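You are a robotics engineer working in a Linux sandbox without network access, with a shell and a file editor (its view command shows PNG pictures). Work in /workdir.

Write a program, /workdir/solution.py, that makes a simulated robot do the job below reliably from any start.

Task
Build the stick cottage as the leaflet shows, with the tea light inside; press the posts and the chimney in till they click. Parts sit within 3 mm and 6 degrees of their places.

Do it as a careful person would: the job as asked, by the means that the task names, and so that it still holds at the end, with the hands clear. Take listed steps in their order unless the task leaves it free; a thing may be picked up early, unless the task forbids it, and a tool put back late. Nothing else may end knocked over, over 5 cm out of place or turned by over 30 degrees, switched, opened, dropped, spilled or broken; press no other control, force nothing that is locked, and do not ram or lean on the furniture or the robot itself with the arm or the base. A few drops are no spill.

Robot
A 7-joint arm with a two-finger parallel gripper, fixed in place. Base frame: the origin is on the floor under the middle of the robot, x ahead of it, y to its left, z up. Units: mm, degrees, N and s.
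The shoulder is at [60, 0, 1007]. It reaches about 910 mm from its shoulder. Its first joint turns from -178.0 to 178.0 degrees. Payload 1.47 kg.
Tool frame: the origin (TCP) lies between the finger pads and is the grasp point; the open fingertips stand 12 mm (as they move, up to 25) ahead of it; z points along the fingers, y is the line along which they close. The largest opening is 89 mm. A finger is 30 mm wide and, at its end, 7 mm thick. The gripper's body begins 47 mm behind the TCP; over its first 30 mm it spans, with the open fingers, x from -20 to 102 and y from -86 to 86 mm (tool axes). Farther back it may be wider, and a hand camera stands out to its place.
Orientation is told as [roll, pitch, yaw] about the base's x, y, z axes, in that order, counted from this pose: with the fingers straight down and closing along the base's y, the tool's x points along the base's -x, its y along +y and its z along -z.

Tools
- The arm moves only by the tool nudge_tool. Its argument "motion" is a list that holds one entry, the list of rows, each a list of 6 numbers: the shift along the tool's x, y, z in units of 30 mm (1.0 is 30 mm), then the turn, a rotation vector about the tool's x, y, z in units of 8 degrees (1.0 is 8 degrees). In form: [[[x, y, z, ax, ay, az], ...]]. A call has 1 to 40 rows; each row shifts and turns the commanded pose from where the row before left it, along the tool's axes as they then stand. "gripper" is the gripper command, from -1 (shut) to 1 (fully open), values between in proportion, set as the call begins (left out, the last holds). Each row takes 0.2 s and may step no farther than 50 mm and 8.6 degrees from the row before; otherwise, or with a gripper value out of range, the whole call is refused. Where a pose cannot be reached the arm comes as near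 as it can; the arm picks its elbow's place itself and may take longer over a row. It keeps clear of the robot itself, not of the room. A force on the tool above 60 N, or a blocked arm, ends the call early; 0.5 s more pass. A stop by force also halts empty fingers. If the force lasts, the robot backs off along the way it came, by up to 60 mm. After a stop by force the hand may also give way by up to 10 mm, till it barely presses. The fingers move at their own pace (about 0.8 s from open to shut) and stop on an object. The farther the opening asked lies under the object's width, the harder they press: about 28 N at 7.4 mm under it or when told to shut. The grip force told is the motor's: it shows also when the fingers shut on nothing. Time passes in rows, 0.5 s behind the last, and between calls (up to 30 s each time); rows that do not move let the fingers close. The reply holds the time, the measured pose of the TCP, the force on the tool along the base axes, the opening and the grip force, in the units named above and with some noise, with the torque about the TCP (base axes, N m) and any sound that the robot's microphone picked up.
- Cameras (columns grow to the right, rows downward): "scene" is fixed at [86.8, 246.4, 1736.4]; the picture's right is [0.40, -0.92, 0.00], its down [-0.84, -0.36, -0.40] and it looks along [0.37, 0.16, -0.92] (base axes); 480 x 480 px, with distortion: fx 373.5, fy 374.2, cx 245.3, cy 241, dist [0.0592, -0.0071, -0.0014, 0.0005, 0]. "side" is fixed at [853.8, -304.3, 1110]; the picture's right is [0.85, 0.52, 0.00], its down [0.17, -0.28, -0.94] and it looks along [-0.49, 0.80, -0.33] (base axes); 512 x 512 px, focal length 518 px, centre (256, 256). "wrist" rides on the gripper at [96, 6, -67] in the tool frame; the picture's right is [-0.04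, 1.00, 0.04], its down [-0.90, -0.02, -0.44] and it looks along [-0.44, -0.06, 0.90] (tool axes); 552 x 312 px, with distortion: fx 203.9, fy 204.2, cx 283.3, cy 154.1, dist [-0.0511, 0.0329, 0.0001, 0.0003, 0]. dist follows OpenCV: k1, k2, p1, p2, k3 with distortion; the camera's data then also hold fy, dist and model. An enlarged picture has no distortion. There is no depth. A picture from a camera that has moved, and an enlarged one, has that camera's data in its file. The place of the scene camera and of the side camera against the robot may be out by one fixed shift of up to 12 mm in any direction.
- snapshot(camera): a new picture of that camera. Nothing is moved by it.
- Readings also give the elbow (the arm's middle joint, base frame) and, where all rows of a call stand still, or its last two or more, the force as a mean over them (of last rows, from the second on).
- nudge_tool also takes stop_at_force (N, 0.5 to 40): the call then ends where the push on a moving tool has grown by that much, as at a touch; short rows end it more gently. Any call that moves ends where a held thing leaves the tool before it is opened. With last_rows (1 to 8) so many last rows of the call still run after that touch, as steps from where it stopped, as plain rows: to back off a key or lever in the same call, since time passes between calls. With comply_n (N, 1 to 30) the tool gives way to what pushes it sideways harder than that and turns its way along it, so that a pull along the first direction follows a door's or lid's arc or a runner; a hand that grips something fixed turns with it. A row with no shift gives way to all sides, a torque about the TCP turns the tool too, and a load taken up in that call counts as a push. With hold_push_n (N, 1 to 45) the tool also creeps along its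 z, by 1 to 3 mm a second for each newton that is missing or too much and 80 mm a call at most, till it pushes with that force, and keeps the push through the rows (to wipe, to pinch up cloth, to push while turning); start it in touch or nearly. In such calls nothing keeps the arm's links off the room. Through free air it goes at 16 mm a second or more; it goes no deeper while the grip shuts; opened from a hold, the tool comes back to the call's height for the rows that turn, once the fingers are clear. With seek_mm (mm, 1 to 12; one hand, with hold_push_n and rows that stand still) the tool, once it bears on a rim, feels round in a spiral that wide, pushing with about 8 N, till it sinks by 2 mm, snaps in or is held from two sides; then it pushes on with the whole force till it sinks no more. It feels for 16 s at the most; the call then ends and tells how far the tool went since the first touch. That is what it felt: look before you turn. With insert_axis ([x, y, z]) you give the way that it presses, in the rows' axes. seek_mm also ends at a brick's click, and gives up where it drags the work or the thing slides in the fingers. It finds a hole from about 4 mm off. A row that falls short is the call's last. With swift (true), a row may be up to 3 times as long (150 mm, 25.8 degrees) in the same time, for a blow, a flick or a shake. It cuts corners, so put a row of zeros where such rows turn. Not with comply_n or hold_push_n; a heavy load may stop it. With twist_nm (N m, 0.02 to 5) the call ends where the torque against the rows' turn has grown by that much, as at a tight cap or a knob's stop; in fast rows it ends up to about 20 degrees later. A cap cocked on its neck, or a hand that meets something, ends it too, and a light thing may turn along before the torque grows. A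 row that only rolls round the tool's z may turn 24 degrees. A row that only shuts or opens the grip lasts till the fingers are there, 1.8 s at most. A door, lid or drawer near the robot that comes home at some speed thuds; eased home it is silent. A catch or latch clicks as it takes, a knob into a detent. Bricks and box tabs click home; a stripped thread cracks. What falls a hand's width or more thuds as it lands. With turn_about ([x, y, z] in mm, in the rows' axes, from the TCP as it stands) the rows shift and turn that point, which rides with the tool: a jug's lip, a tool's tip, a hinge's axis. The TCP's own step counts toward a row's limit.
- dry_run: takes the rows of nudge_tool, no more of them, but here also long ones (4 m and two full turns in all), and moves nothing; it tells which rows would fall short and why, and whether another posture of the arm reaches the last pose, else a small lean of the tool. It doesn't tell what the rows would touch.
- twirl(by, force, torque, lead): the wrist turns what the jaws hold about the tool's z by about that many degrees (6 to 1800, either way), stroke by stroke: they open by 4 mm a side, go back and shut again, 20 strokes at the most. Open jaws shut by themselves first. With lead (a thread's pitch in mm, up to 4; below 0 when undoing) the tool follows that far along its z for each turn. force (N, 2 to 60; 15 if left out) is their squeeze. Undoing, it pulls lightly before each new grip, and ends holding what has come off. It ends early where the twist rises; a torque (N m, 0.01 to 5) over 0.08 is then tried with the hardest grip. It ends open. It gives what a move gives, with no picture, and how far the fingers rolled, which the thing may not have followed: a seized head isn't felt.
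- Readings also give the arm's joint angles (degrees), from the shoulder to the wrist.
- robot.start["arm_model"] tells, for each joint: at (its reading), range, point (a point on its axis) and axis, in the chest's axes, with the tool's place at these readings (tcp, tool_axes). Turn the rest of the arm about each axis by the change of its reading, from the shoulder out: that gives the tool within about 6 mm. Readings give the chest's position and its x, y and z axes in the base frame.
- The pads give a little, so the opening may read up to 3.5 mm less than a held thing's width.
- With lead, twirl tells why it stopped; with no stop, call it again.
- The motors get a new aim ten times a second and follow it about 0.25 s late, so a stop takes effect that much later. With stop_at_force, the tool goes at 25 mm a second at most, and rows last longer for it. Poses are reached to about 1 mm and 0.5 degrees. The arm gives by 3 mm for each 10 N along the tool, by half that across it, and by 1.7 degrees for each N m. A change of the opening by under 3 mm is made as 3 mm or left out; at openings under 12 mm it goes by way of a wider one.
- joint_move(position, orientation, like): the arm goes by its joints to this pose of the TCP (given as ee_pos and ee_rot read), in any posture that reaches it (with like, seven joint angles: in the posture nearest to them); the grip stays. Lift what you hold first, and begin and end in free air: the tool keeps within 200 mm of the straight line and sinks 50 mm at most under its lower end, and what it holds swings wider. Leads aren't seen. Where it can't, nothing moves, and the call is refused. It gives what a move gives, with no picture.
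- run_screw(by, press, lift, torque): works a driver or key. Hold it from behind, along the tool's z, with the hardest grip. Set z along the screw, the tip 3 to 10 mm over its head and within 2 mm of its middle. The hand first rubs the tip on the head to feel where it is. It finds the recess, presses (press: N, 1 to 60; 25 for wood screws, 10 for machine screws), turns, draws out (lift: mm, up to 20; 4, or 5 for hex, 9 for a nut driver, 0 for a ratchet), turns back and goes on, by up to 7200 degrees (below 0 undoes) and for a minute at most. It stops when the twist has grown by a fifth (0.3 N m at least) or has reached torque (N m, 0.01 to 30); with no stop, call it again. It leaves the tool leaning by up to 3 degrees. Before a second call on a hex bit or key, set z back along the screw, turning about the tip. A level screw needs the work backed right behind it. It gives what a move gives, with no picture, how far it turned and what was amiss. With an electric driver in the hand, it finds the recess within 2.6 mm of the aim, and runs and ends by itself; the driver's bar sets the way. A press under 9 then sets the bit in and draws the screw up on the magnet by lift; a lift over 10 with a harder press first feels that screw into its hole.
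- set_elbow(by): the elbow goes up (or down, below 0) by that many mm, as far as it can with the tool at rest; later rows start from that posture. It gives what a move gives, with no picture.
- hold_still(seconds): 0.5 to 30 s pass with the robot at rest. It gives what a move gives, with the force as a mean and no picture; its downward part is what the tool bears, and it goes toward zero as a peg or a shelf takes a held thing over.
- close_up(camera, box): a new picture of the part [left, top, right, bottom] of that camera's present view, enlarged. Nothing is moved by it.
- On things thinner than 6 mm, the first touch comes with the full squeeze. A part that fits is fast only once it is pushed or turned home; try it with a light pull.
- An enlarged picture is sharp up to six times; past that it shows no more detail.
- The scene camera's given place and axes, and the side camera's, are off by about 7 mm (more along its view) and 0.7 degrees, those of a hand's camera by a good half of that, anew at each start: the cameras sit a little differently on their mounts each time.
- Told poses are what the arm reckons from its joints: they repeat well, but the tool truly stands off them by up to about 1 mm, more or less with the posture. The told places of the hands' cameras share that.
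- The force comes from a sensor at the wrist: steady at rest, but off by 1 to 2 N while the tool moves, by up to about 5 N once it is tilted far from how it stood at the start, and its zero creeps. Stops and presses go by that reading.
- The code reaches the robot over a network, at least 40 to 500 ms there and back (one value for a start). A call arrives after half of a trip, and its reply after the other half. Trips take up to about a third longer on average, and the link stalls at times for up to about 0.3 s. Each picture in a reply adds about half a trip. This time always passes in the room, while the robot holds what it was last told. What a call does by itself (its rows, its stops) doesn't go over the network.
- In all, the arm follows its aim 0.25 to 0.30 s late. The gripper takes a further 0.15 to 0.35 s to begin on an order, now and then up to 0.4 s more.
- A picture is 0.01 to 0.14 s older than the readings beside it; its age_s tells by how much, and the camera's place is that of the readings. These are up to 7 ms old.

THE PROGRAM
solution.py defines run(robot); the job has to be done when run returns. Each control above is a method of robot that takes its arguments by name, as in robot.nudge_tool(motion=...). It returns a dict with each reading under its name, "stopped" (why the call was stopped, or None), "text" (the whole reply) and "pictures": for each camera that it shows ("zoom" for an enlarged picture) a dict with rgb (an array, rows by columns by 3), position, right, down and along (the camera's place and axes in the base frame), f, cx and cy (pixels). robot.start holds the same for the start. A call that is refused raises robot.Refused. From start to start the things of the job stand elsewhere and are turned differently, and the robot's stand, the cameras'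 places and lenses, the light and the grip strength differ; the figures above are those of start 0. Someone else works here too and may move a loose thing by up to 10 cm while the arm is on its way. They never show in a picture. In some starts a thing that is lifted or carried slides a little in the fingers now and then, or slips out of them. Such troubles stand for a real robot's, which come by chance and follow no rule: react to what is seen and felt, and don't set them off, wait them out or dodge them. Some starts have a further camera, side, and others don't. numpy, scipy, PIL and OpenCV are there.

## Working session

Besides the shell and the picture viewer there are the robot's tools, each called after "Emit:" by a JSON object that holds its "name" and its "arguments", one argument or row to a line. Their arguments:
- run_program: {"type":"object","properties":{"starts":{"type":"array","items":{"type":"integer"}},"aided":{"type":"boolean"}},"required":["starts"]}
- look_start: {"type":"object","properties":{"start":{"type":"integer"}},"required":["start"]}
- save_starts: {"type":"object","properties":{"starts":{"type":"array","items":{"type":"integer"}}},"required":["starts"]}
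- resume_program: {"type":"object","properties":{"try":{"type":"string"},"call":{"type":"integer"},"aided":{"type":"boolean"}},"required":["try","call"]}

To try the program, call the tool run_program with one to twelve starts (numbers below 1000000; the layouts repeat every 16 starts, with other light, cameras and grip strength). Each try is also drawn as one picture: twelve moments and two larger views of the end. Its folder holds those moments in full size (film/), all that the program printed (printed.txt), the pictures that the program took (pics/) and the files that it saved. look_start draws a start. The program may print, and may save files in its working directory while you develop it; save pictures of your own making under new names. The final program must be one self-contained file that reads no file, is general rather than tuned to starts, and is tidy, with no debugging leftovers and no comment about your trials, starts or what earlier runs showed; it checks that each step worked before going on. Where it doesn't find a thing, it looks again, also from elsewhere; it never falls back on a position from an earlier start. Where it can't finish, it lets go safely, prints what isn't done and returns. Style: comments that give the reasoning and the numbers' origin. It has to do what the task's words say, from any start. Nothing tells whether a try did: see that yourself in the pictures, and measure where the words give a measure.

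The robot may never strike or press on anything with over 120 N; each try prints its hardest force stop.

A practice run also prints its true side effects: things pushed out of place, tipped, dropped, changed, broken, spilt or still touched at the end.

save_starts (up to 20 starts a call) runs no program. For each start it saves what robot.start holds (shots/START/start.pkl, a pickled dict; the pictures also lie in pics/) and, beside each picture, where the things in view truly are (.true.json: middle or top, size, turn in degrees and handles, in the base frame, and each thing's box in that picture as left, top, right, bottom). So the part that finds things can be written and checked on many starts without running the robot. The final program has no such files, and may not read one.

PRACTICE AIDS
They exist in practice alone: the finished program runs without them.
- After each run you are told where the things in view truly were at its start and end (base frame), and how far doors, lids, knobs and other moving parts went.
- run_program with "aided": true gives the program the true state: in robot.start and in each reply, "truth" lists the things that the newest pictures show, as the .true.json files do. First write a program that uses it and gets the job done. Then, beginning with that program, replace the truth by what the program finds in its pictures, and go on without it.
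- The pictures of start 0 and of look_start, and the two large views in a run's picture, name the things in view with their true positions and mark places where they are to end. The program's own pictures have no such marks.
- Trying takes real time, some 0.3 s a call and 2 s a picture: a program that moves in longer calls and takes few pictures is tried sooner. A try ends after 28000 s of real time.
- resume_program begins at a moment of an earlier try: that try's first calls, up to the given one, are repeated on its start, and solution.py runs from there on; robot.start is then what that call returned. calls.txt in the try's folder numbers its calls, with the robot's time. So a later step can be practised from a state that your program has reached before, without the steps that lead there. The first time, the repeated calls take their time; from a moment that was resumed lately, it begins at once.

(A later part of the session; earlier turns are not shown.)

```bash
cd /workdir; for D in $(ls -d runs/* | tail -2); do echo $D; grep -v "^      pic" $D/log.txt | cut -c1-190; done
```

```text
runs/007_start13
      .0 t0/0 [381.3, -29.7, 1077.1] [0.0, 0.1, 0.1] F [0. 0. 0.] w 88.70 q [71, -55, -44, 123, -36, 99, -145]  
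      .2 t4/3 [455.4, 193.3, 1127.1] [0.1, 20.0, -154.0] F [0.  0.1 0.3] w 88.70 q [25, -22, 0, 119, 0, 63, 0]  
baseboard [484.21 196.08 769.93] [np.float64(0.11), np.float64(0.51), np.float64(0.11), np.float64(0.84)]
      .5 t7/5 [434.0, 170.2, 990.5] [0.0, 3.5, -155.0] F [-0.3 -0.3  0.1] w 88.70 q [24, -14, 0, 129, 0, 62, 0]  
baseboard [485.25 195.94 763.56] [np.float64(0.11), np.float64(0.48), np.float64(0.11), np.float64(0.94)]
      .8 t10/7 [496.2, 116.2, 943.2] [0.1, 0.0, -165.2] F [0.  0.  0.1] w 88.70 q [19, -2, -4, 123, 0, 58, 0]  
baseboard [488.44 193.94 761.75] [np.float64(0.15), np.float64(0.5), np.float64(0.08), np.float64(0.91)]
      .11 t12/9 [406.7, 93.9, 933.4] [-4.5, 7.0, 176.3] F [-0.2 -0.3  0.1] w 88.70 q [16, -25, -2, 149, 1, 48, 16]  
baseboard [485.51 191.09 761.96] [np.float64(0.29), np.float64(0.46), np.float64(0.09), np.float64(0.9)]
      .14 t15/11 [492.5, 58.4, 935.5] [-8.3, -0.6, 154.9] F [-0.  -0.1 -0. ] w 88.70 q [11, -6, -7, 131, 8, 52, 24]  
baseboard [489.08 188.26 761.56] [np.float64(0.26), np.float64(0.43), np.float64(0.2), np.float64(0.72)]
      .17 t17/13 [416.7, 204.0, 958.6] [0.0, 5.7, 159.6] F [-0.2  0.2  0.1] w 88.70 q [20, -13, 10, 133, -2, 56, 52]  
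baseboard [485.86 194.   762.43] [np.float64(0.12), np.float64(0.51), np.float64(0.13), np.float64(0.92)]
      .20 t20/15 [490.4, 264.6, 937.5] [0.0, 0.1, 159.6] F [ 0.1 -0.4  0.4] w 88.70 q [20, 8, 11, 111, -2, 59, 53]  
baseboard [488.66 195.78 761.68] [np.float64(0.12), np.float64(0.46), np.float64(0.12), np.float64(0.94)]
      .23 t22/17 [407.6, 235.1, 950.8] [0.1, 11.2, 160.6] F [-0.5  0.   0.3] w 88.70 q [23, -13, 13, 135, -8, 51, 61]  
baseboard [485.   194.61 762.63] [np.float64(0.1), np.float64(0.51), np.float64(0.14), np.float64(0.9)]
      .26 t25/20 [343.9, 313.6, 932.4] [20.4, 5.3, -148.9] F [-0.5  0.   0.7] w 88.70 q [33, -3, 24, 127, -21, 62, 38]  
baseboard [480.51 201.71 761.34] [np.float64(0.1), np.float64(0.42), np.float64(0.14), np.float64(0.72)]
      .29 t28/22 [359.9, 200.1, 934.3] [4.4, 7.1, -126.6] F [-0.2 -0.1  0. ] w 88.70 q [34, -25, 0, 149, -2, 48, -17]  
baseboard [480.69 197.74 761.94] [np.float64(0.11), np.float64(0.49), np.float64(0.17), np.float64(0.86)]
calibration [ -0.79  -2.52 -17.98  -0.02   0.     0.28   1.93   2.36   2.32   0.27  -0.02  -0.3    0.03] scale 0.99 mad 0.26 [483.42 193.55 751.95]
      .32 t32/25 [226.0, 262.4, 1016.2] [8.4, 6.7, -52.1] F [-0.2 -0.1 -0.2] w 88.70 q [60, -42, -4, 147, 0, 64, -70]  
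      .35 t36/27 [329.7, 205.7, 986.5] [-5.0, 26.3, -127.9] F [0.  0.  0.2] w 88.70 q [37, -45, -6, 159, 12, 43, -29]  
      .38 t40/30 [245.0, 363.9, 1048.5] [0.0, 0.0, -61.7] F [0.2 0.1 0.3] w 88.70 q [56, -13, 6, 118, 1, 75, -56]  
      .41 t43/33 [317.7, 344.9, 1057.1] [-0.1, 4.9, -101.9] F [-0.1  0.   0.1] w 88.70 q [47, -13, 3, 116, 3, 71, -27]  
      .44 t49/36 [442.0, -72.7, 1015.5] [-8.4, 6.9, 118.9] F [-0.3  0.1  0.3] w 88.70 q [2, -26, -11, 136, -6, 58, 55]  
      .47 t53/39 [543.5, 109.1, 1010.2] [-10.5, 6.5, 43.8] F [0.  0.3 0.1] w 88.70 q [4, 4, 14, 105, -14, 72, 158]  
      .50 t56/42 [664.9, -105.7, 1048.8] [0.0, -0.2, 38.5] F [0.1 0.1 0.3] w 88.70 q [-12, 29, 3, 62, -1, 87, 132]  
      .53 t59/44 [647.4, 33.1, 1047.7] [0.1, 12.1, 79.2] F [0.1 0.  0.3] w 88.70 q [1, 27, 9, 67, -15, 90, 111]  
      .56 t62/46 [529.6, 281.8, 1066.5] [-13.0, -5.8, 72.8] F [-0.1  0.3  0.2] w 88.70 q [15, 3, 18, 100, -8, 63, 144]  
runs/007_start4
      .0 t0/0 [295.2, 292.8, 1042.0] [0.0, 0.0, 0.0] F [0. 0. 0.] w 88.90 q [50, -20, 0, 124, 0, 75, -129]  
      .2 t4/3 [332.1, 346.0, 1126.9] [-0.2, 20.0, -128.2] F [ 0.4  0.2 -0.4] w 88.90 q [51, -22, 0, 119, 0, 63, 0]  
baseboard [434.93 502.97 737.3 ] [np.float64(0.28), np.float64(0.51), np.float64(0.12), np.float64(0.86)]
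      .5 t7/5 [405.5, 458.0, 961.2] [-0.1, 3.4, -126.8] F [0.1 0.3 0.1] w 88.90 q [50, 17, 2, 96, 0, 62, 0]  
baseboard [433.44 500.1  740.41] [np.float64(0.14), np.float64(0.54), np.float64(0.13), np.float64(0.93)]
      .8 t10/7 [486.8, 439.9, 914.2] [-0.1, -0.1, -136.5] F [ 0.1 -0.1  0. ] w 88.90 q [48, 30, -3, 84, 1, 65, 1]  
baseboard [431.1  500.39 741.75] [np.float64(0.29), np.float64(0.48), np.float64(0.09), np.float64(0.92)]
      .11 t12/9 [419.0, 376.2, 904.3] [-4.5, 7.1, -155.2] F [0.2 0.1 0. ] w 88.90 q [50, 8, -4, 120, 3, 43, 18]  
baseboard [430.97 502.73 741.31] [np.float64(0.33), np.float64(0.51), np.float64(0.1), np.float64(0.83)]
      .14 t15/11 [510.7, 385.4, 905.5] [-8.4, -0.2, -176.8] F [ 0.4  0.  -0.1] w 88.90 q [44, 23, -7, 97, 12, 54, 28]  
baseboard [428.08 503.88 741.56] [np.float64(0.24), np.float64(0.44), np.float64(0.12), np.float64(0.77)]
      .17 t18/14 [374.7, 477.6, 929.0] [0.1, 5.5, -172.2] F [ 0.  -0.2 -0.1] w 88.90 q [61, 18, -3, 100, -3, 57, 52]  
baseboard [431.14 502.05 741.03] [np.float64(0.27), np.float64(0.51), np.float64(0.25), np.float64(0.93)]
      .20 t20/16 [411.2, 565.7, 907.8] [0.0, 0.2, -171.7] F [ 0.2 -0.1  0. ] w 88.90 q [60, 43, -3, 64, 2, 72, 48]  
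baseboard [430.58 500.67 741.74] [np.float64(0.22), np.float64(0.46), np.float64(0.14), np.float64(0.94)]
      .23 t23/17 [351.3, 500.1, 921.6] [-0.1, 11.1, -170.9] F [ 0.2 -0.3 -0.3] w 88.90 q [68, 18, -6, 103, -8, 52, 58]  
baseboard [432.12 501.64 740.64] [np.float64(0.12), np.float64(0.52), np.float64(0.27), np.float64(0.9)]
      .26 t26/20 [257.3, 542.6, 902.1] [20.3, 5.3, -120.5] F [ 0.1 -0.5 -0.3] w 88.90 q [76, 24, 1, 96, -24, 62, 30]  
baseboard [437.42 498.6  742.42] [np.float64(0.22), np.float64(0.46), np.float64(0.27), np.float64(0.75)]
      .29 t29/22 [325.1, 450.0, 904.2] [4.5, 7.2, -98.2] F [ 0.2 -0.1 -0.1] w 88.90 q [55, 8, 5, 120, -3, 43, -19]  
baseboard [437.21 500.54 741.76] [np.float64(0.1), np.float64(0.45), np.float64(0.31), np.float64(0.86)]
calibration [-0.65  0.89 10.25 -0.01  0.04 -0.16 -1.17 -1.61 -3.58  0.04 -0.12  0.16 -0.02] scale 0.94 mad 0.18 [434.28 503.86 747.55]
      .32 t33/25 [177.8, 491.8, 1013.6] [8.4, 6.8, -35.6] F [ 0.2 -0.1 -0.1] w 88.90 q [60, -2, 14, 114, 4, 57, -71]  
      .35 t37/28 [363.9, 567.5, 1008.1] [10.5, 6.6, 39.7] F [ 0.  -0.1  0.5] w 88.90 q [51, 41, 11, 51, 4, 89, -158]  
      .38 t41/31 [167.7, 594.8, 1045.2] [0.1, -0.3, -45.1] F [0.3 0.  0.1] w 88.90 q [80, 27, 0, 67, 0, 85, -55]  
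      .41 t44/33 [244.1, 598.1, 1054.6] [0.3, 5.1, -85.1] F [0.1 0.1 0.1] w 88.90 q [76, 27, -6, 66, 4, 81, -24]  
      .44 t50/37 [462.6, 243.4, 1012.6] [-8.3, 6.9, 135.8] F [ 0.1  0.  -0.1] w 88.90 q [62, -9, -27, 121, -11, 58, 83]  
      .47 t54/40 [424.2, 354.5, 986.1] [5.0, 26.6, -148.6] F [ 0.2  0.  -0.4] w 88.90 q [73, -8, -25, 130, -27, 35, 37]  
      .50 t58/43 [567.1, 251.8, 1045.8] [0.1, 0.1, 145.1] F [-0.  -0.   0.2] w 88.90 q [54, 20, -35, 80, 11, 82, 53]  
      .53 t61/45 [561.3, 325.2, 1054.1] [0.3, 5.1, -174.6] F [ 0.1 -0.2 -0.1] w 88.90 q [54, 22, -26, 76, 7, 78, 22]  
      .56 t64/47 [406.2, 586.4, 1055.1] [-28.2, 3.9, 132.6] F [ 0.1  0.1 -0.8] w 88.90 q [86, 23, -29, 84, 0, 48, 108]  
```

```bash
cd /workdir && ls && wc -l src/* dev/* && cat build.py && cat src/10_geometry.py src/15_debug.py src/20_models.py
```

```text
build.py
dev
mont.py
pics
plan.py
runs
shots
solution.py
src
start0
tr.py
v
  152 src/10_geometry.py
   31 src/15_debug.py
  132 src/20_models.py
  182 src/30_vision.py
  154 src/40_arm.py
  190 src/50_scene.py
   83 src/60_setup.py
   61 dev/base0.py
   33 dev/cal.py
    0 dev/cal0.pkl
   23 dev/dims.py
   21 dev/dims2.py
   22 dev/e1.py
   39 dev/e2.py
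   31 dev/e3.py
   15 dev/e4.py
   12 dev/lib.py
   26 dev/rect.py
 1207 total
import glob,sys,re
final='final' in sys.argv
extra=[a for a in sys.argv[1:] if a.endswith('.py')]
out=''
for f in sorted(glob.glob('/workdir/src/*.py')):
    if final and 'debug' in f: continue
    if extra and f.split('/')[-1].startswith('9'): continue
    t=open(f).read()
    if final: t=''.join(l for l in t.splitlines(True) if not l.rstrip().endswith('#DBG'))
    out+=t
for e in extra: out+=open(e).read()
compile(out,'solution.py','exec')
open('/workdir/solution.py','w').write(out.rstrip()+'\n')
print(len(out.splitlines()),'lines')
import itertools
from dataclasses import dataclass, field
from functools import lru_cache

import cv2
import numpy as np
from scipy.optimize import least_squares
from scipy.spatial import ConvexHull, cKDTree
from scipy.spatial.transform import Rotation

# ----------------------------------------------------------------------------
# Geometry. Poses are 4 x 4 matrices; lengths are in mm, angles in degrees.
# ----------------------------------------------------------------------------

EX, EY, UP = np.eye(3)
inv, norm = np.linalg.inv, np.linalg.norm


def unit(v):
    v = np.asarray(v, float)
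    return v / np.maximum(norm(v, axis=-1, keepdims=True), 1e-12)


def pose(position=(0, 0, 0), axes=np.eye(3)):
    T = np.eye(4)
    T[:3, :3], T[:3, 3] = axes, position
    return T


def shift(x, y, z):
    return pose((x, y, z))


def turn(x, y, z):
    """The pure rotation with this rotation vector."""
    return pose(axes=cv2.Rodrigues(np.radians([float(x), y, z]))[0])


def rotvec(T):
    return Rotation.from_matrix(T[:3, :3]).as_rotvec(degrees=True)


def apply(T, points):
    return np.asarray(points, float) @ T[:3, :3].T + T[:3, 3]


def nudged(T, step):
    """T shifted by step[:3] and turned about its origin by step[3:], both in the outer axes."""
    return pose(T[:3, 3] + step[:3], (turn(*step[3:]) @ T)[:3, :3])


def offset(A, B):
    """The step for which nudged(A, step) is B."""
    return np.r_[B[:3, 3] - A[:3, 3], rotvec(B[:3, :3] @ A[:3, :3].T)]


def gap(A, B):
    """Distance and angle between two poses."""
    step = offset(A, B)
    return norm(step[:3]), norm(step[3:])


def angle(a, b):
    return np.degrees(np.arccos(np.clip(unit(a) @ unit(b), -1, 1)))


def heading(v):
    return np.degrees(np.arctan2(v[1], v[0]))


def raised(T, height):
    return shift(0, 0, height) @ T


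def box(x, y, z):
    """A box's corners. Each argument is a (low, high) span or a half size."""
    return np.array(list(itertools.product(*[(-a, a) if np.isscalar(a) else a for a in (x, y, z)])), float)


def lathe(*rings, sides=24):
    """Corners of a round body about z from (radius, height) pairs."""
    a = np.arange(sides) * 2 * np.pi / sides
    return np.vstack([np.c_[r * np.cos(a), r * np.sin(a), np.full(sides, float(z))] for r, z in rings])


def oblong(x, y, z):
    """A level rectangle, anticlockwise, from its half sizes and height."""
    return np.array([[-x, -y, z], [x, -y, z], [x, y, z], [-x, y, z]], float)


class Shape:
    """A rigid thing: convex solids (colour, corners) and the rims of its dark holes and grooves
    (colour around the hole, corners running anticlockwise as seen from outside)."""

    def __init__(self, solids, rims=(), scale=1.0):
        self.solids = [np.asarray(corners, float) * scale for _, corners in solids]
        self.colours = np.array([colour for colour, _ in solids])
        self.corners = np.vstack(self.solids)
        self.low, self.high = self.corners.min(0), self.corners.max(0)
        self.middle = (self.low + self.high) / 2
        self.radius = norm(self.corners - self.middle, axis=1).max()
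        planes, edges, self.triangles = [], [], []
        for colour, corners in zip(self.colours, self.solids):
            hull = ConvexHull(corners)
            faces, face = np.unique(hull.equations.round(4) + 0.0, axis=0, return_inverse=True)
            planes.append(faces)
            self.triangles.extend(corners[hull.simplices])
            for i, k in itertools.product(range(len(face)), range(3)):
                j = hull.neighbors[i, k]
                if i < j and face[i] != face[j]:
                    a, b = corners[np.delete(hull.simplices[i], k)]
                    edges.append((a, b, faces[face[i], :3], faces[face[j], :3], colour, False))
        for colour, rim in rims:
            rim = rim * scale
            normal = unit(np.cross(rim[1] - rim[0], rim[2] - rim[1]))
            for a, b in zip(rim, np.roll(rim, -1, 0)):
                edges.append((a, b, normal, unit(np.cross(normal, b - a)), colour, True))
        self.planes = np.vstack(planes)
        self.first_plane = np.cumsum([0] + [len(p) for p in planes[:-1]])
        self.edges = [np.array(column) for column in zip(*edges)]
        self._skin = None

    def depth(self, points):
        """How far the points lie outside (negative: inside); a lower bound near corners."""
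        heights = points @ self.planes[:, :3].T + self.planes[:, 3]
        return np.maximum.reduceat(heights, self.first_plane, axis=1).min(1)

    def cast(self, eye, rays):
        """Distance to the first hit of each ray (inf for none) and the colour there."""
        rate = rays @ self.planes[:, :3].T
        rate[np.abs(rate) < 1e-9] = 1e-9
        t = -(self.planes[:, :3] @ eye + self.planes[:, 3]) / rate
        enter = np.maximum.reduceat(np.where(rate < 0, t, 0), self.first_plane, axis=1)
        leave = np.minimum.reduceat(np.where(rate > 0, t, np.inf), self.first_plane, axis=1)
        enter[enter >= leave] = np.inf
        return enter.min(1), self.colours[enter.argmin(1)]

    @property
    def skin(self):
        """Points some 4 mm apart all over the surface, for clearance checks."""
        if self._skin is None:
            points = [self.corners]
            for a, b, c in self.triangles:
                n = int(max(norm(b - a), norm(c - a), norm(c - b)) / 3) + 1
                i, j = np.triu_indices(n + 1)
                points.append(a + np.outer(i / n, b - a) + np.outer(1 - j / n, c - a))
            points = np.vstack(points)
            keep = np.unique(np.floor(points / 4), axis=0, return_index=True)[1]
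            self._skin = np.vstack([points[keep], self.corners[ConvexHull(self.corners).vertices]])
        return self._skin


import time, pickle, traceback
np.set_printoptions(suppress=True, linewidth=250, precision=2)
_LOG = None
_N = [0, time.time()]
def note(*a):
    if _LOG is None:
        if globals().get('VERBOSE'): print(*a)
    else:
        _LOG.write(' '.join(('%.2f' % x) if isinstance(x, float) else str(x) for x in a) + '\n'); _LOG.flush()
_USUAL = {'stopped','text','time_s','ee_pos','ee_rot','wrist_force','ft_torque','width','gripper_force','joint angles','elbow',"joints allow a turn about the tool's z of",'chest position','chest axes','truth','pictures','mean force','arm_model'}
def note_reply(arm, r):
    note('      .%d t%.0f/%.0f' % (getattr(arm.robot,'n',0), r['time_s'], time.time() - _N[1]), r['ee_pos'], r['ee_rot'], 'F', arm.force.round(1), 'w', r['width'], 'q', [int(v) for v in r['joint angles']], (r['stopped'] or '')[:150], {k: v for k, v in r.items() if k not in _USUAL and not k.startswith('stopped')} or '')
def note_picture(arm, r):
    p = dict(r['pictures']['zoom'])
    if _LOG is not None:
        p['rgb'] = cv2.imencode('.jpg', np.ascontiguousarray(p['rgb']), [1, 97, cv2.IMWRITE_JPEG_SAMPLING_FACTOR, cv2.IMWRITE_JPEG_SAMPLING_FACTOR_444])[1]
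        keep('pic', n=_N[0], pic=p, tool=arm.tool, w=arm.opening, C=arm.correction, truth=r.get('truth'))
        note('      pic', _N[0]); _N[0] += 1
def keep(what, **k):
    if _LOG is not None:
        with open('log.pkl', 'ab') as f: pickle.dump(dict(k, what=what, at=_N[0]), f)
class Counted:
    def __init__(s, r):
        global _LOG
        _LOG = open('log.txt', 'w')
        s._r = r; s.n = 0; s.start = r.start; s.Refused = r.Refused
    def __getattr__(s, k):
        s.n += 1
        return getattr(s._r, k)


# ----------------------------------------------------------------------------
# The kit and the hand. Sizes were measured on enlarged pictures and hold for a
# baseboard of 190 x 220; the whole kit is scaled by the baseboard that is seen.
# ----------------------------------------------------------------------------

SOCKETS = [(-60, 88), (60, 88), (-60, -32), (60, -32)]
RECESS = (0, 28)
SLOTS = [(-52, -92), (52, -92)]


def baseboard_shape(scale):
    """Origin: the middle of the top; y runs from the garden path to the back."""
    rims = [oblong(5.3, 5.3, 0) + (*at, 0) for at in SOCKETS] + [oblong(30.6, 2.6, 0) + (*at, 0) for at in SLOTS]
    rims.append(lathe((19, 0)) + (*RECESS, 0))
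    return Shape([("green", box(95, 110, (-12, 0))), ("wood", box(95, 110, (-16, -12))),
                  ("wood", box(13, (-110, -37), (-1, 0.1)))], [("green", rim) for rim in rims], scale)


def holders_shape(scale):
    """The holders on the grey kit board (880 x 320 x 9). Origin: the middle of the board's top."""
    wood = [box(6, span, (0, 20)) + (x + end, y, 0) for x in (-350, -200) for y in (0, 110)
            for end in (-48, 48) for span in ((-9.6, -1.6), (1.6, 9.6))]
    wood += [box(12, 12, (0, 12)) + (x, -115, 0) for x in (-346, -284, -222, -160)]
    wood += [box(36, 9, (0, 10)) + (365, y, 0) for y in (-90, 10)]
    wood += [box(5, 30, (0, 6)) + (x, 20, 0) for x in (-100.5, 100.5)]
    wood += [box(30, 5, (0, 6)) + (0, y, 0) for y in (-95.5, 135.5)]
    wood.append(lathe((10, 0), (10, 12), sides=12) + (245, -105, 0))
    return Shape([("wood", corners) for corners in wood], scale=scale)


def post_shape(scale):
    """Origin: the shoulder above the tenon. A groove runs up each side and opens out at the top."""
    solids = [("wood", box(8, 8, (0, 79))),
              ("wood", np.vstack([oblong(3.8, 3.8, -10), box(5, 5, (-7.6, 0))])),
              ("wood", lathe((2.6, 79), (1.8, 90), (0.9, 94), sides=10))]
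    prong = np.vstack([box((1.5, 8), (1.5, 8), (79, 79)), box((3.8, 8), (3.8, 8), (85, 85))])
    groove = np.array([[8, -1.5, 2], [8, 1.5, 2], [8, 1.5, 77], [8, -1.5, 77]])
    quarters = [turn(0, 0, a) for a in (0, 90, 180, 270)]
    return Shape(solids + [("wood", apply(Q, prong)) for Q in quarters],
                 [("wood", apply(Q, groove)) for Q in quarters], scale)


def slab(profile, thickness):
    """An (x, z) profile given a thickness along y."""
    return np.array([(x, y, z) for x, z in profile for y in (-thickness / 2, thickness / 2)], float)


def arc(x, z, radius, start, points=7):
    return [(x + radius * np.cos(a), z + radius * np.sin(a)) for a in np.radians(np.linspace(0, 180, points) + start)]


def stick(row):
    """A round-ended craft stick, 113.2 x 13.2 x 2.4, lying along x in that row of a stack."""
    z = 13.2 * (row + 0.5)
    return slab(arc(50, z, 6.6, -90) + arc(-50, z, 6.6, 90), 2.4)


def panel_shape(colour, scale):
    """Origin: the middle of the lower edge. Six round-ended sticks and two battens; both faces are alike."""
    solids = [(colour, stick(row)) for row in range(6)]
    solids += [(colour, box((x - 3, x + 3), 2.6, (0, 76))) for x in (-36, 36)]
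    if colour == "yellow":
        solids.append(("brown", slab([(-15, 0), (15, 0)] + arc(0, 42, 15, 0), 6)))
    if colour == "teal":
        solids.append(("white", box(18.7, 2.2, (20.5, 58))))
    return Shape(solids, scale=scale)


def roof_shape(scale):
    """Origin: the middle of the underside; the ridge runs along y."""
    solids = [("wood", box(76, 70, (0, 3))), ("yellow", slab([(-75, 3), (75, 3), (0, 55.5)], 108)),
              ("brown", box(7, 56, (52, 71)))]
    slope = shift(76, 0, 3) @ turn(0, -55, 0) @ shift(1.1, 0, 0) @ turn(0, 0, 90)
    solids += [("red", apply(slope, stick(row)) * (side, 1, 1)) for row in range(7) for side in (-1, 1)]
    rims = [("wood", lathe((3, 3), sides=12) + (x, y, 0)) for x in (-60, 60) for y in (-60, 60)]
    return Shape(solids, rims + [("brown", lathe((3.3, 71), sides=12))], scale)


def chimney_shape(scale):
    """Origin: the shoulder above the peg."""
    return Shape([("orange", lathe((8, 0), (8, 22))), ("orange", lathe((9.8, 21), (9.8, 25))),
                  ("wood", lathe((1.5, -9), (3, -6), (3, 0), sides=12))], scale=scale)


def light_shape(scale):
    """Origin: the middle of the underside."""
    return Shape([("white", lathe((17, 0), (18, 1), (18, 19), (17, 20))),
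                  ("yellow", lathe((2.5, 20), (4.5, 26), (0.7, 37), sides=12))], scale=scale)


def fence_shape(scale):
    """Origin: the middle of the lower edge. Four pickets on a bevelled foot, and a rail."""
    solids = [("white", np.vstack([oblong(29, 1, 0), box(30, 2, (2.5, 15))])), ("white", box(30, 2, (29.5, 33.5)))]
    solids += [("white", slab([(x - 5, 14), (x + 5, 14)] + arc(x, 42, 5, 0), 2.4)) for x in (-24, -8, 8, 24)]
    return Shape(solids, scale=scale)


def fingertip(opening):
    """How far the fingertips stand ahead of the TCP: they swing on links of 55 mm."""
    return np.sqrt(55 ** 2 - (opening / 2 - 9) ** 2) - 30


def finger_boxes(opening):
    """Pad, its backing, its joint and two steps of the outer link, for both fingers (tool frame)."""
    y, tip = opening / 2, fingertip(opening)
    one = [box(15.5, (y, y + 6.5), (tip - 40, tip)), box(8, (y + 6, y + 13.5), (tip - 45, tip - 8)),
           box(15, (y + 3, y + 17), (tip - 75, tip - 39)), box(9, (y + 13, y + 27), (tip - 75, tip - 44)),
           box(9, (y + 25, y + 51 - y / 5), (min(-75, tip - 105), tip - 54))]
    return one + [corners * (1, -1, 1) for corners in one]


# The rest of the hand: the housing (two steps), the block on its back, the camera, its stalk (two steps), the wrist.
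HAND_BODY = [box(28, 51, (-85, -47)), box(37, 51, (-150, -85)), box((-56, -30), 18, (-122, -77)),
             box((70, 112), 19, (-104, -61)), box((35, 62), 7, (-130, -100)), box((60, 85), 7, (-115, -85)),
             box(45, 52, (-290, -150))]


@lru_cache(maxsize=32)
def finger_shape(opening):
    return Shape([("black", corners) for corners in finger_boxes(opening)])


@lru_cache(maxsize=32)
def hand_boxes(opening):
    """Middles and half sizes of the hand's boxes, and points along their edges (tool frame)."""
    boxes = np.array(finger_boxes(opening) + HAND_BODY)
    middles, halves = boxes.mean(1), np.ptp(boxes, axis=1) / 2
    grid = np.array(list(itertools.product((-1, -0.5, 0, 0.5, 1), repeat=3)))
    edges = grid[np.sum(np.abs(grid) == 1, axis=1) >= 2]
    return middles, halves, (middles[:, None] + halves[:, None] * edges).reshape(-1, 3)
```

```bash
cd /workdir && cat src/30_vision.py src/40_arm.py
```

```text
# ----------------------------------------------------------------------------
# Pictures, and fitting shapes to the edges in them.
# ----------------------------------------------------------------------------

# Hue (degrees) and saturation spans of the kit's paints, generous for changes of light.
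PAINTS = {"green": (85, 160, 0.25, 1.1), "teal": (168, 205, 0.55, 1.1), "pink": (305, 342, 0.45, 1.1),
          "red": (345, 371, 0.55, 1.1), "orange": (13, 34, 0.72, 1.1), "yellow": (39, 62, 0.72, 1.1),
          "wood": (24, 50, 0.26, 0.66), "brown": (5, 36, 0.35, 0.75)}


def ramp(x, zero, one):
    return np.clip((x - zero) / (one - zero), 0, 1)


class View:
    """An enlarged picture (free of distortion) with its camera's place."""

    def __init__(self, picture, correction=np.eye(4), hand=()):
        self.rgb = cv2.GaussianBlur(np.asarray(picture["rgb"], np.float32), (0, 0), 0.7)
        axes = np.array([picture["right"], picture["down"], picture["along"]], float).T
        self.told = pose(picture["position"], Rotation.from_matrix(axes).as_matrix())
        self.camera = self.told @ correction
        self.f = picture["f"]
        self.centre = np.array([picture["cx"], picture["cy"]]) - 0.5   # told from the first pixel's corner
        self.size = np.array(self.rgb.shape[1::-1])
        self.hand = list(hand)   # (shape, pose) of what rides on the arm and may hide things
        self.masks = {}

    @property
    def eye(self):
        return self.camera[:3, 3]

    def project(self, points):
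        local = (points - self.eye) @ self.camera[:3, :3]
        return self.f * local[..., :2] / np.maximum(local[..., 2:], 1) + self.centre

    def rays(self, pixels):
        flat = (np.atleast_2d(pixels) - self.centre) / self.f
        return unit(np.c_[flat, np.ones(len(flat))] @ self.camera[:3, :3].T)

    def on_level(self, pixels, z):
        rays = self.rays(pixels)
        return self.eye + rays * (z - self.eye[2]) / np.minimum(rays[:, 2:], -1e-3)

    def holds(self, pixels, margin=0):
        return np.all((pixels >= margin) & (pixels <= self.size - 1 - margin), axis=-1)

    def mask(self, colour):
        """How much each pixel looks like that paint, from 0 to 1."""
        if colour not in self.masks:
            hue, sat, value = cv2.split(cv2.cvtColor(self.rgb, cv2.COLOR_RGB2HSV))
            if colour == "black":
                like = ramp(value, 85, 60)
            elif colour == "white":
                like = ramp(sat, 0.12, 0.07) * ramp(value, 60, 80)
            else:
                low, high, pale, deep = PAINTS[colour]
                away = np.abs((hue - (low + high) / 2 + 180) % 360 - 180) - (high - low) / 2
                like = (ramp(away, 3, -3) * ramp(sat, pale - 0.05, pale + 0.05)
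                        * ramp(sat, deep + 0.05, deep - 0.05) * ramp(value, 12, 28))
            self.masks[colour] = like.astype(np.float32)
        return self.masks[colour]


def sample(image, pixels):
    """Interpolated values at a 2-D array of pixel positions."""
    return cv2.remap(image, pixels.astype(np.float32), None, cv2.INTER_LINEAR, borderMode=cv2.BORDER_REPLICATE)


def first_hits(things, eye, points):
    """Along the sight lines to the points: distance, colour and index of the first thing met."""
    rays = unit(points - eye)
    nearest, colour, which = np.full(len(rays), np.inf), np.full(len(rays), "", "U8"), np.full(len(rays), -1)
    for i, (shape, T) in enumerate(things):
        near = np.flatnonzero(norm(np.cross(rays, apply(T, shape.middle) - eye), axis=1) <= shape.radius)
        if len(near):
            t, c = shape.cast(apply(inv(T), eye), rays[near] @ T[:3, :3])
            won = t < nearest[near]
            nearest[near[won]], colour[near[won]], which[near[won]] = t[won], c[won], i
    return nearest, colour, which


@dataclass
class Outline:
    """Points on a shape's edges that show in a view."""
    points: np.ndarray    # in the shape's frame
    normals: np.ndarray   # in the picture, pointing off the material
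    colours: np.ndarray
    rims: np.ndarray


def outline(view, shape, T, others=(), spacing=5):
    """Where the shape should show against another colour, and its holes' rims."""
    a, b, n1, n2, colours, rims = shape.edges
    eye = apply(inv(T), view.eye)
    facing1, facing2 = (np.sum(n * unit(eye - a), axis=1) for n in (n1, n2))
    shown = np.flatnonzero(np.where(rims, facing1 > 0.25, facing1 * facing2 < 0))
    lengths = np.minimum(norm(view.project(apply(T, a[shown])) - view.project(apply(T, b[shown])), axis=1), 2000)
    ends = np.cumsum(lengths)
    marks = np.arange(spacing / 2, ends[-1], spacing)
    k = np.searchsorted(ends, marks)
    e = shown[k]
    local = b[e] + (a[e] - b[e]) * ((ends[k] - marks) / lengths[k])[:, None]
    inside = view.holds(view.project(apply(T, local)), 3)
    local, e = local[inside], e[inside]
    out = unit(np.cross(b[e] - a[e], local - eye))
    out *= np.sign(np.sum(out * np.where(rims[e, None], n2[e], n1[e] + n2[e]), axis=1))[:, None]
    points, out = apply(T, local), out @ T[:3, :3].T
    distance = norm(points - view.eye, axis=1)
    aside = out * (1.5 * distance / view.f)[:, None]   # a pixel and a half
    things = [(shape, T), *others, *view.hand]
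    _, within, owner = first_hits(things, view.eye, points - aside / 2)
    reach, beyond, _ = first_hits(things, view.eye, points + aside)
    clear = first_hits(things, view.eye, points + aside / 30)[0] > distance - 0.5
    keep = clear & (owner == 0) & (within == colours[e]) & (rims[e] | (beyond != colours[e])) & (reach > distance - 6)
    normals = unit((out @ view.camera[:3, :3])[:, :2])
    return Outline(local[keep], normals[keep], colours[e][keep], rims[e][keep])


def find_edges(view, line, T, reach):
    """For each outline point the likeliest edge within reach (pixels) across it, and how good it is."""
    start = view.project(apply(T, line.points))
    steps = np.arange(-np.ceil(reach) - 2, np.ceil(reach) + 2.1, 0.5)
    probes = start[:, None] + steps[:, None] * line.normals[:, None]
    rgb = sample(view.rgb, probes)
    change = np.gradient(rgb, 0.5, axis=1)
    slope = np.where(line.rims[:, None], np.maximum(-change[..., 1], 0) * 1.5, norm(change, axis=2))
    like = np.zeros(slope.shape)
    for colour in set(line.colours):
        rows = line.colours == colour
        like[rows] = sample(view.mask(colour), probes[rows])
    mid, before, after = slope[:, 4:-4], slope[:, 3:-5], slope[:, 5:-3]
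    contrast = mid / (rgb[:, 4:-4].max(2) + 30)
    # The paint has to show just inside the edge and, except at a rim, to end there.
    paint = np.maximum(like[:, :-8], like[:, 2:-6]) * (1 - np.where(line.rims, 0, 0.75)[:, None] * like[:, 8:])
    quality = ((mid >= before) & (mid > after)) * ramp(contrast, 0.015, 0.07) * (0.1 + 0.9 * paint)
    best = (quality * (1 + contrast) * (1 - 0.5 * (steps[4:-4] / np.ceil(reach)) ** 2)).argmax(1)
    rows = np.arange(len(best))
    m, lo, hi = mid[rows, best], before[rows, best], after[rows, best]
    along = steps[4:-4][best] + np.clip(0.25 * (hi - lo) / np.maximum(2 * m - lo - hi, 1e-6), -0.25, 0.25)
    return start + along[:, None] * line.normals, quality[rows, best]


def fit(shape, T, views, others=(), slack=(5, 5, 5, 5, 5, 5), reaches=(4, 2, 1, 0.6), prior=None):
    """Move the shape until its outline lies on the edges in all views.

    slack is how far the pose may be expected to lie from the prior (the first guess by
    default) and reaches are the search distances in mm, round by round. Gives the pose and
    the share of the outline that has a fitting edge within 0.4 mm or a pixel."""
    prior = T if prior is None else prior
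    stiffness = np.diag(1 / np.square(slack, dtype=float))
    share = 0.0
    for reach in reaches:
        seen = []
        for view in views:
            grain = norm(view.eye - apply(T, shape.middle)) / view.f   # mm per pixel
            line = outline(view, shape, T, others, spacing=max(3, shape.radius / grain / 35))
            if len(line.points) > 5:
                seen.append((view, line, grain, *find_edges(view, line, T, max(2.5, reach / grain))))
        if not seen:
            return T, 0.0
        for softness in (0.6, 0.4, 0.25, 0.25):
            normal, push = stiffness.copy(), -stiffness @ offset(prior, T)
            good = total = 0
            for view, line, grain, found, quality in seen:
                points = apply(T, line.points)
                pixels = view.project(points)
                miss = np.sum((found - pixels) * line.normals, axis=1) * grain
                depth = (points - view.eye) @ view.camera[:3, 2]
                pull = np.c_[line.normals * view.f, -np.sum(line.normals * (pixels - view.centre), axis=1)]
                pull = pull * (grain / depth)[:, None] @ view.camera[:3, :3].T
                J = np.c_[pull, np.radians(np.cross(points - T[:3, 3], pull))]
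                # Neighbouring points err alike, so each counts as if it were good to 0.7 mm only.
                weight = quality / (1 + (miss / max(softness * reach, 0.5 * grain)) ** 2) ** 2 / 0.7 ** 2
                normal += J.T @ (J * weight[:, None])
                push += J.T @ (weight * miss)
                good += np.sum(np.minimum(2 * quality, 1) * (np.abs(miss) < max(0.4, grain)))
                total += len(miss)
            T, share = nudged(T, np.linalg.solve(normal, push)), good / (total + 15)
    return T, share


# ----------------------------------------------------------------------------
# The arm: its kinematics, and the robot's controls in terms of poses.
# ----------------------------------------------------------------------------

HAND_DOWN = np.diag([-1.0, 1, -1])   # the tool's axes at zero roll, pitch and yaw
FULL_OPENING = 89.0
ROW_UNITS = np.array([30, 30, 30, 8, 8, 8.0])
MOST_ROWS = 40


class Mishap(Exception):
    """Something went otherwise than planned; the step in hand has to be thought over."""


def hand_facing(azimuth):
    """The tool's axes with the fingers straight down and the camera's side toward that azimuth."""
    return turn(0, 0, azimuth + 180)[:3, :3] @ HAND_DOWN


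def line_to(start, goal, step=35.0, angle_step=7.0):
    """Poses along the straight way, one for each row."""
    whole = offset(start, goal)
    n = int(max(norm(whole[:3]) / step, norm(whole[3:]) / angle_step)) + 1
    return [nudged(start, whole * (i + 1) / n) for i in range(n)]


class Arm:
    def __init__(self, robot):
        self.robot = robot
        start, model = robot.start, robot.start["arm_model"]
        self.chest = pose(start["chest position"], np.array(start["chest axes"]).T)
        self.zero, self.pivots, self.hinges = (np.array(model[k], float) for k in ("at", "point", "axis"))
        self.zero_tool = pose(model["tcp"], np.array(model["tool_axes"]).T)
        self.shoulder = apply(self.chest, self.pivots[0])
        self.limits = np.array(model["range"], float) + (8, -8)   # room for corrections
        self.limits[3, 0] = 38   # the elbow is straight at 23 degrees, and the arm gives up some 11 before
        self.clicks = 0
        self.read(start)
        self.aim = self.tool   # the commanded pose, from which rows are counted
        self.lens = start["pictures"]["wrist"]
        self.mount = inv(self.tool) @ View(self.lens).told
        self.correction = np.eye(4)   # from the wrist camera's told place to its true one

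    def read(self, reply):
        self.tool = pose(reply["ee_pos"], Rotation.from_euler("xyz", reply["ee_rot"], True).as_matrix() @ HAND_DOWN)
        self.joints = np.array(reply["joint angles"], float)
        self.force = np.array(reply.get("mean force", reply["wrist_force"]), float)
        self.opening = float(reply["width"])
        self.stopped = reply["stopped"]
        self.clicks += "click" in reply["text"].lower()
        note_reply(self, reply)  #DBG

    def chain(self, joints):
        """The tool's pose, and each joint's place and axis, at these joint angles."""
        T, places, axes = self.chest, [], []
        for pivot, hinge, by in zip(self.pivots, self.hinges, np.radians(joints - self.zero)):
            places.append(T[:3, :3] @ pivot + T[:3, 3])
            axes.append(T[:3, :3] @ hinge)
            R = cv2.Rodrigues(hinge * by)[0]
            T = T @ pose(pivot - R @ pivot, R)
        return T @ self.zero_tool, np.array(places), np.array(axes)

    def posture(self, T):
        """Joint angles with the elbow up that give this pose, or None."""
        wrist = T[:3, 3] - 247 * T[:3, 2] - self.shoulder   # the wrist's pivot lies 76 mm beside this point
        if not 260 < norm(wrist) < 722:
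            return None
        for forearm_roll in (0, 80, -80):
            q = np.array([heading(wrist), 20, 0, 90, forearm_roll, 60, 0.0])
            q[6] = heading((inv(self.chain(q)[0]) @ T)[:3, 0])
            for _ in range(35):
                now, places, axes = self.chain(q)
                miss = offset(now, T)
                if norm(miss[:3]) < 0.3 and norm(miss[3:]) < 0.1:
                    q[[4, 6]] = (q[[4, 6]] + 180) % 360 - 180
                    if np.all((q >= self.limits[:, 0]) & (q <= self.limits[:, 1])) and abs(q[4]) < 135:
                        return q
                    break
                # A degree of turn counts as 4 mm. The upper arm's roll stays at zero: that is elbow up.
                J = np.c_[np.radians(np.cross(axes, now[:3, 3] - places)), 4 * axes].T * (np.arange(7) != 2)
                step = J.T @ np.linalg.solve(J @ J.T + 0.02 * np.eye(6), miss * (1, 1, 1, 4, 4, 4))
                q += step * min(1, 25 / np.abs(step).max())
                q[3] = max(q[3], 30)
        return None

    def rows(self, poses):
        rows, last = [], self.aim
        for T in poses:
            step = inv(last) @ T
            rows.append((np.r_[step[:3, 3], rotvec(step)] / ROW_UNITS).tolist())
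            last = T
        return rows

    def can_follow(self, poses):
        sparse = poses[::-1][::len(poses) // MOST_ROWS + 1][::-1]
        text = self.robot.dry_run(motion=[self.rows(sparse)])["text"]
        note('   dry:', text[:200]) if 'short' in text else None  #DBG
        return "would fall short: row" not in text

    def follow(self, poses, rest=1, opening=None, touch=None):
        """Run through the poses. Gives True if a touch of that many newtons, as asked for, ended the move."""
        extra = {} if opening is None else {"gripper": float(np.clip(2 * opening / FULL_OPENING - 1, -1, 1))}
        if touch is not None:
            extra["stop_at_force"] = float(touch)
        poses = list(poses) + [poses[-1]] * rest
        for first in range(0, len(poses), MOST_ROWS):
            batch = poses[first:first + MOST_ROWS]
            self.read(self.robot.nudge_tool(motion=[self.rows(batch)], **extra))
            self.aim = batch[-1]
            distance, turned = gap(self.aim, self.tool)
            fell_short = (distance > 3 or turned > 1.5) and norm(self.force) < 3
            if self.stopped or fell_short:
                self.aim = self.tool   # the robot, too, goes on from where it got
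                if touch is not None and "as much as was asked" in (self.stopped or ""):
                    return True
                raise Mishap(self.stopped or "the arm fell short of its aim")
        return False

    def move(self, goal, step=35.0, **how):
        return self.follow(line_to(self.aim, goal, step), **how)

    def set_opening(self, opening):
        # The fingers begin up to 0.75 s late and take 0.8 s for the whole way; a call lasts 0.5 s past its rows.
        self.follow([self.aim], rest=2 + int(abs(opening - self.opening) / 20), opening=opening)

    def swing(self, goal, posture):
        """Go by the joints, in free air."""
        angles = Rotation.from_matrix(goal[:3, :3] @ HAND_DOWN).as_euler("xyz", True)
        self.read(self.robot.joint_move(position=goal[:3, 3].tolist(), orientation=angles.tolist(),
                                        like=posture.tolist()))
        self.aim = self.tool if self.stopped else goal
        if self.stopped:
            raise Mishap(self.stopped)

    def look(self, points=None, margin=8.0):
        """A wrist picture enlarged on these points with a margin in mm; without points, the whole view."""
        size = np.array(self.lens["rgb"].shape[1::-1], float)
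        low, high = np.zeros(2), size
        if points is not None:
            local = apply(inv(self.tool @ self.mount @ self.correction), points)
            flat = np.clip(local[:, :2] / np.maximum(local[:, 2:], 20), -1.5, 1.5)
            r2 = np.sum(flat ** 2, axis=1, keepdims=True)
            k1, k2 = self.lens.get("dist", (0, 0))[:2]
            pixels = self.lens["f"] * flat * (1 + k1 * r2 + k2 * r2 ** 2) + (self.lens["cx"], self.lens["cy"])
            pad = margin * self.lens["f"] / max(local[:, 2].mean(), 50)
            low, high = np.clip(pixels.min(0) - pad, 0, size), np.clip(pixels.max(0) + pad, 0, size)
            half = size / 2 * max(np.max((high - low) / size), 1 / 6)   # sharp up to six times
            middle = np.clip((low + high) / 2, half, size - half)
            low, high = middle - half, middle + half
        reply = self.robot.close_up(camera="wrist", box=[int(round(v)) for v in (*low, *high)])
        note_picture(self, reply)  #DBG
        return View(reply["pictures"]["zoom"], self.correction, [(finger_shape(round(self.opening)), self.tool)])
```

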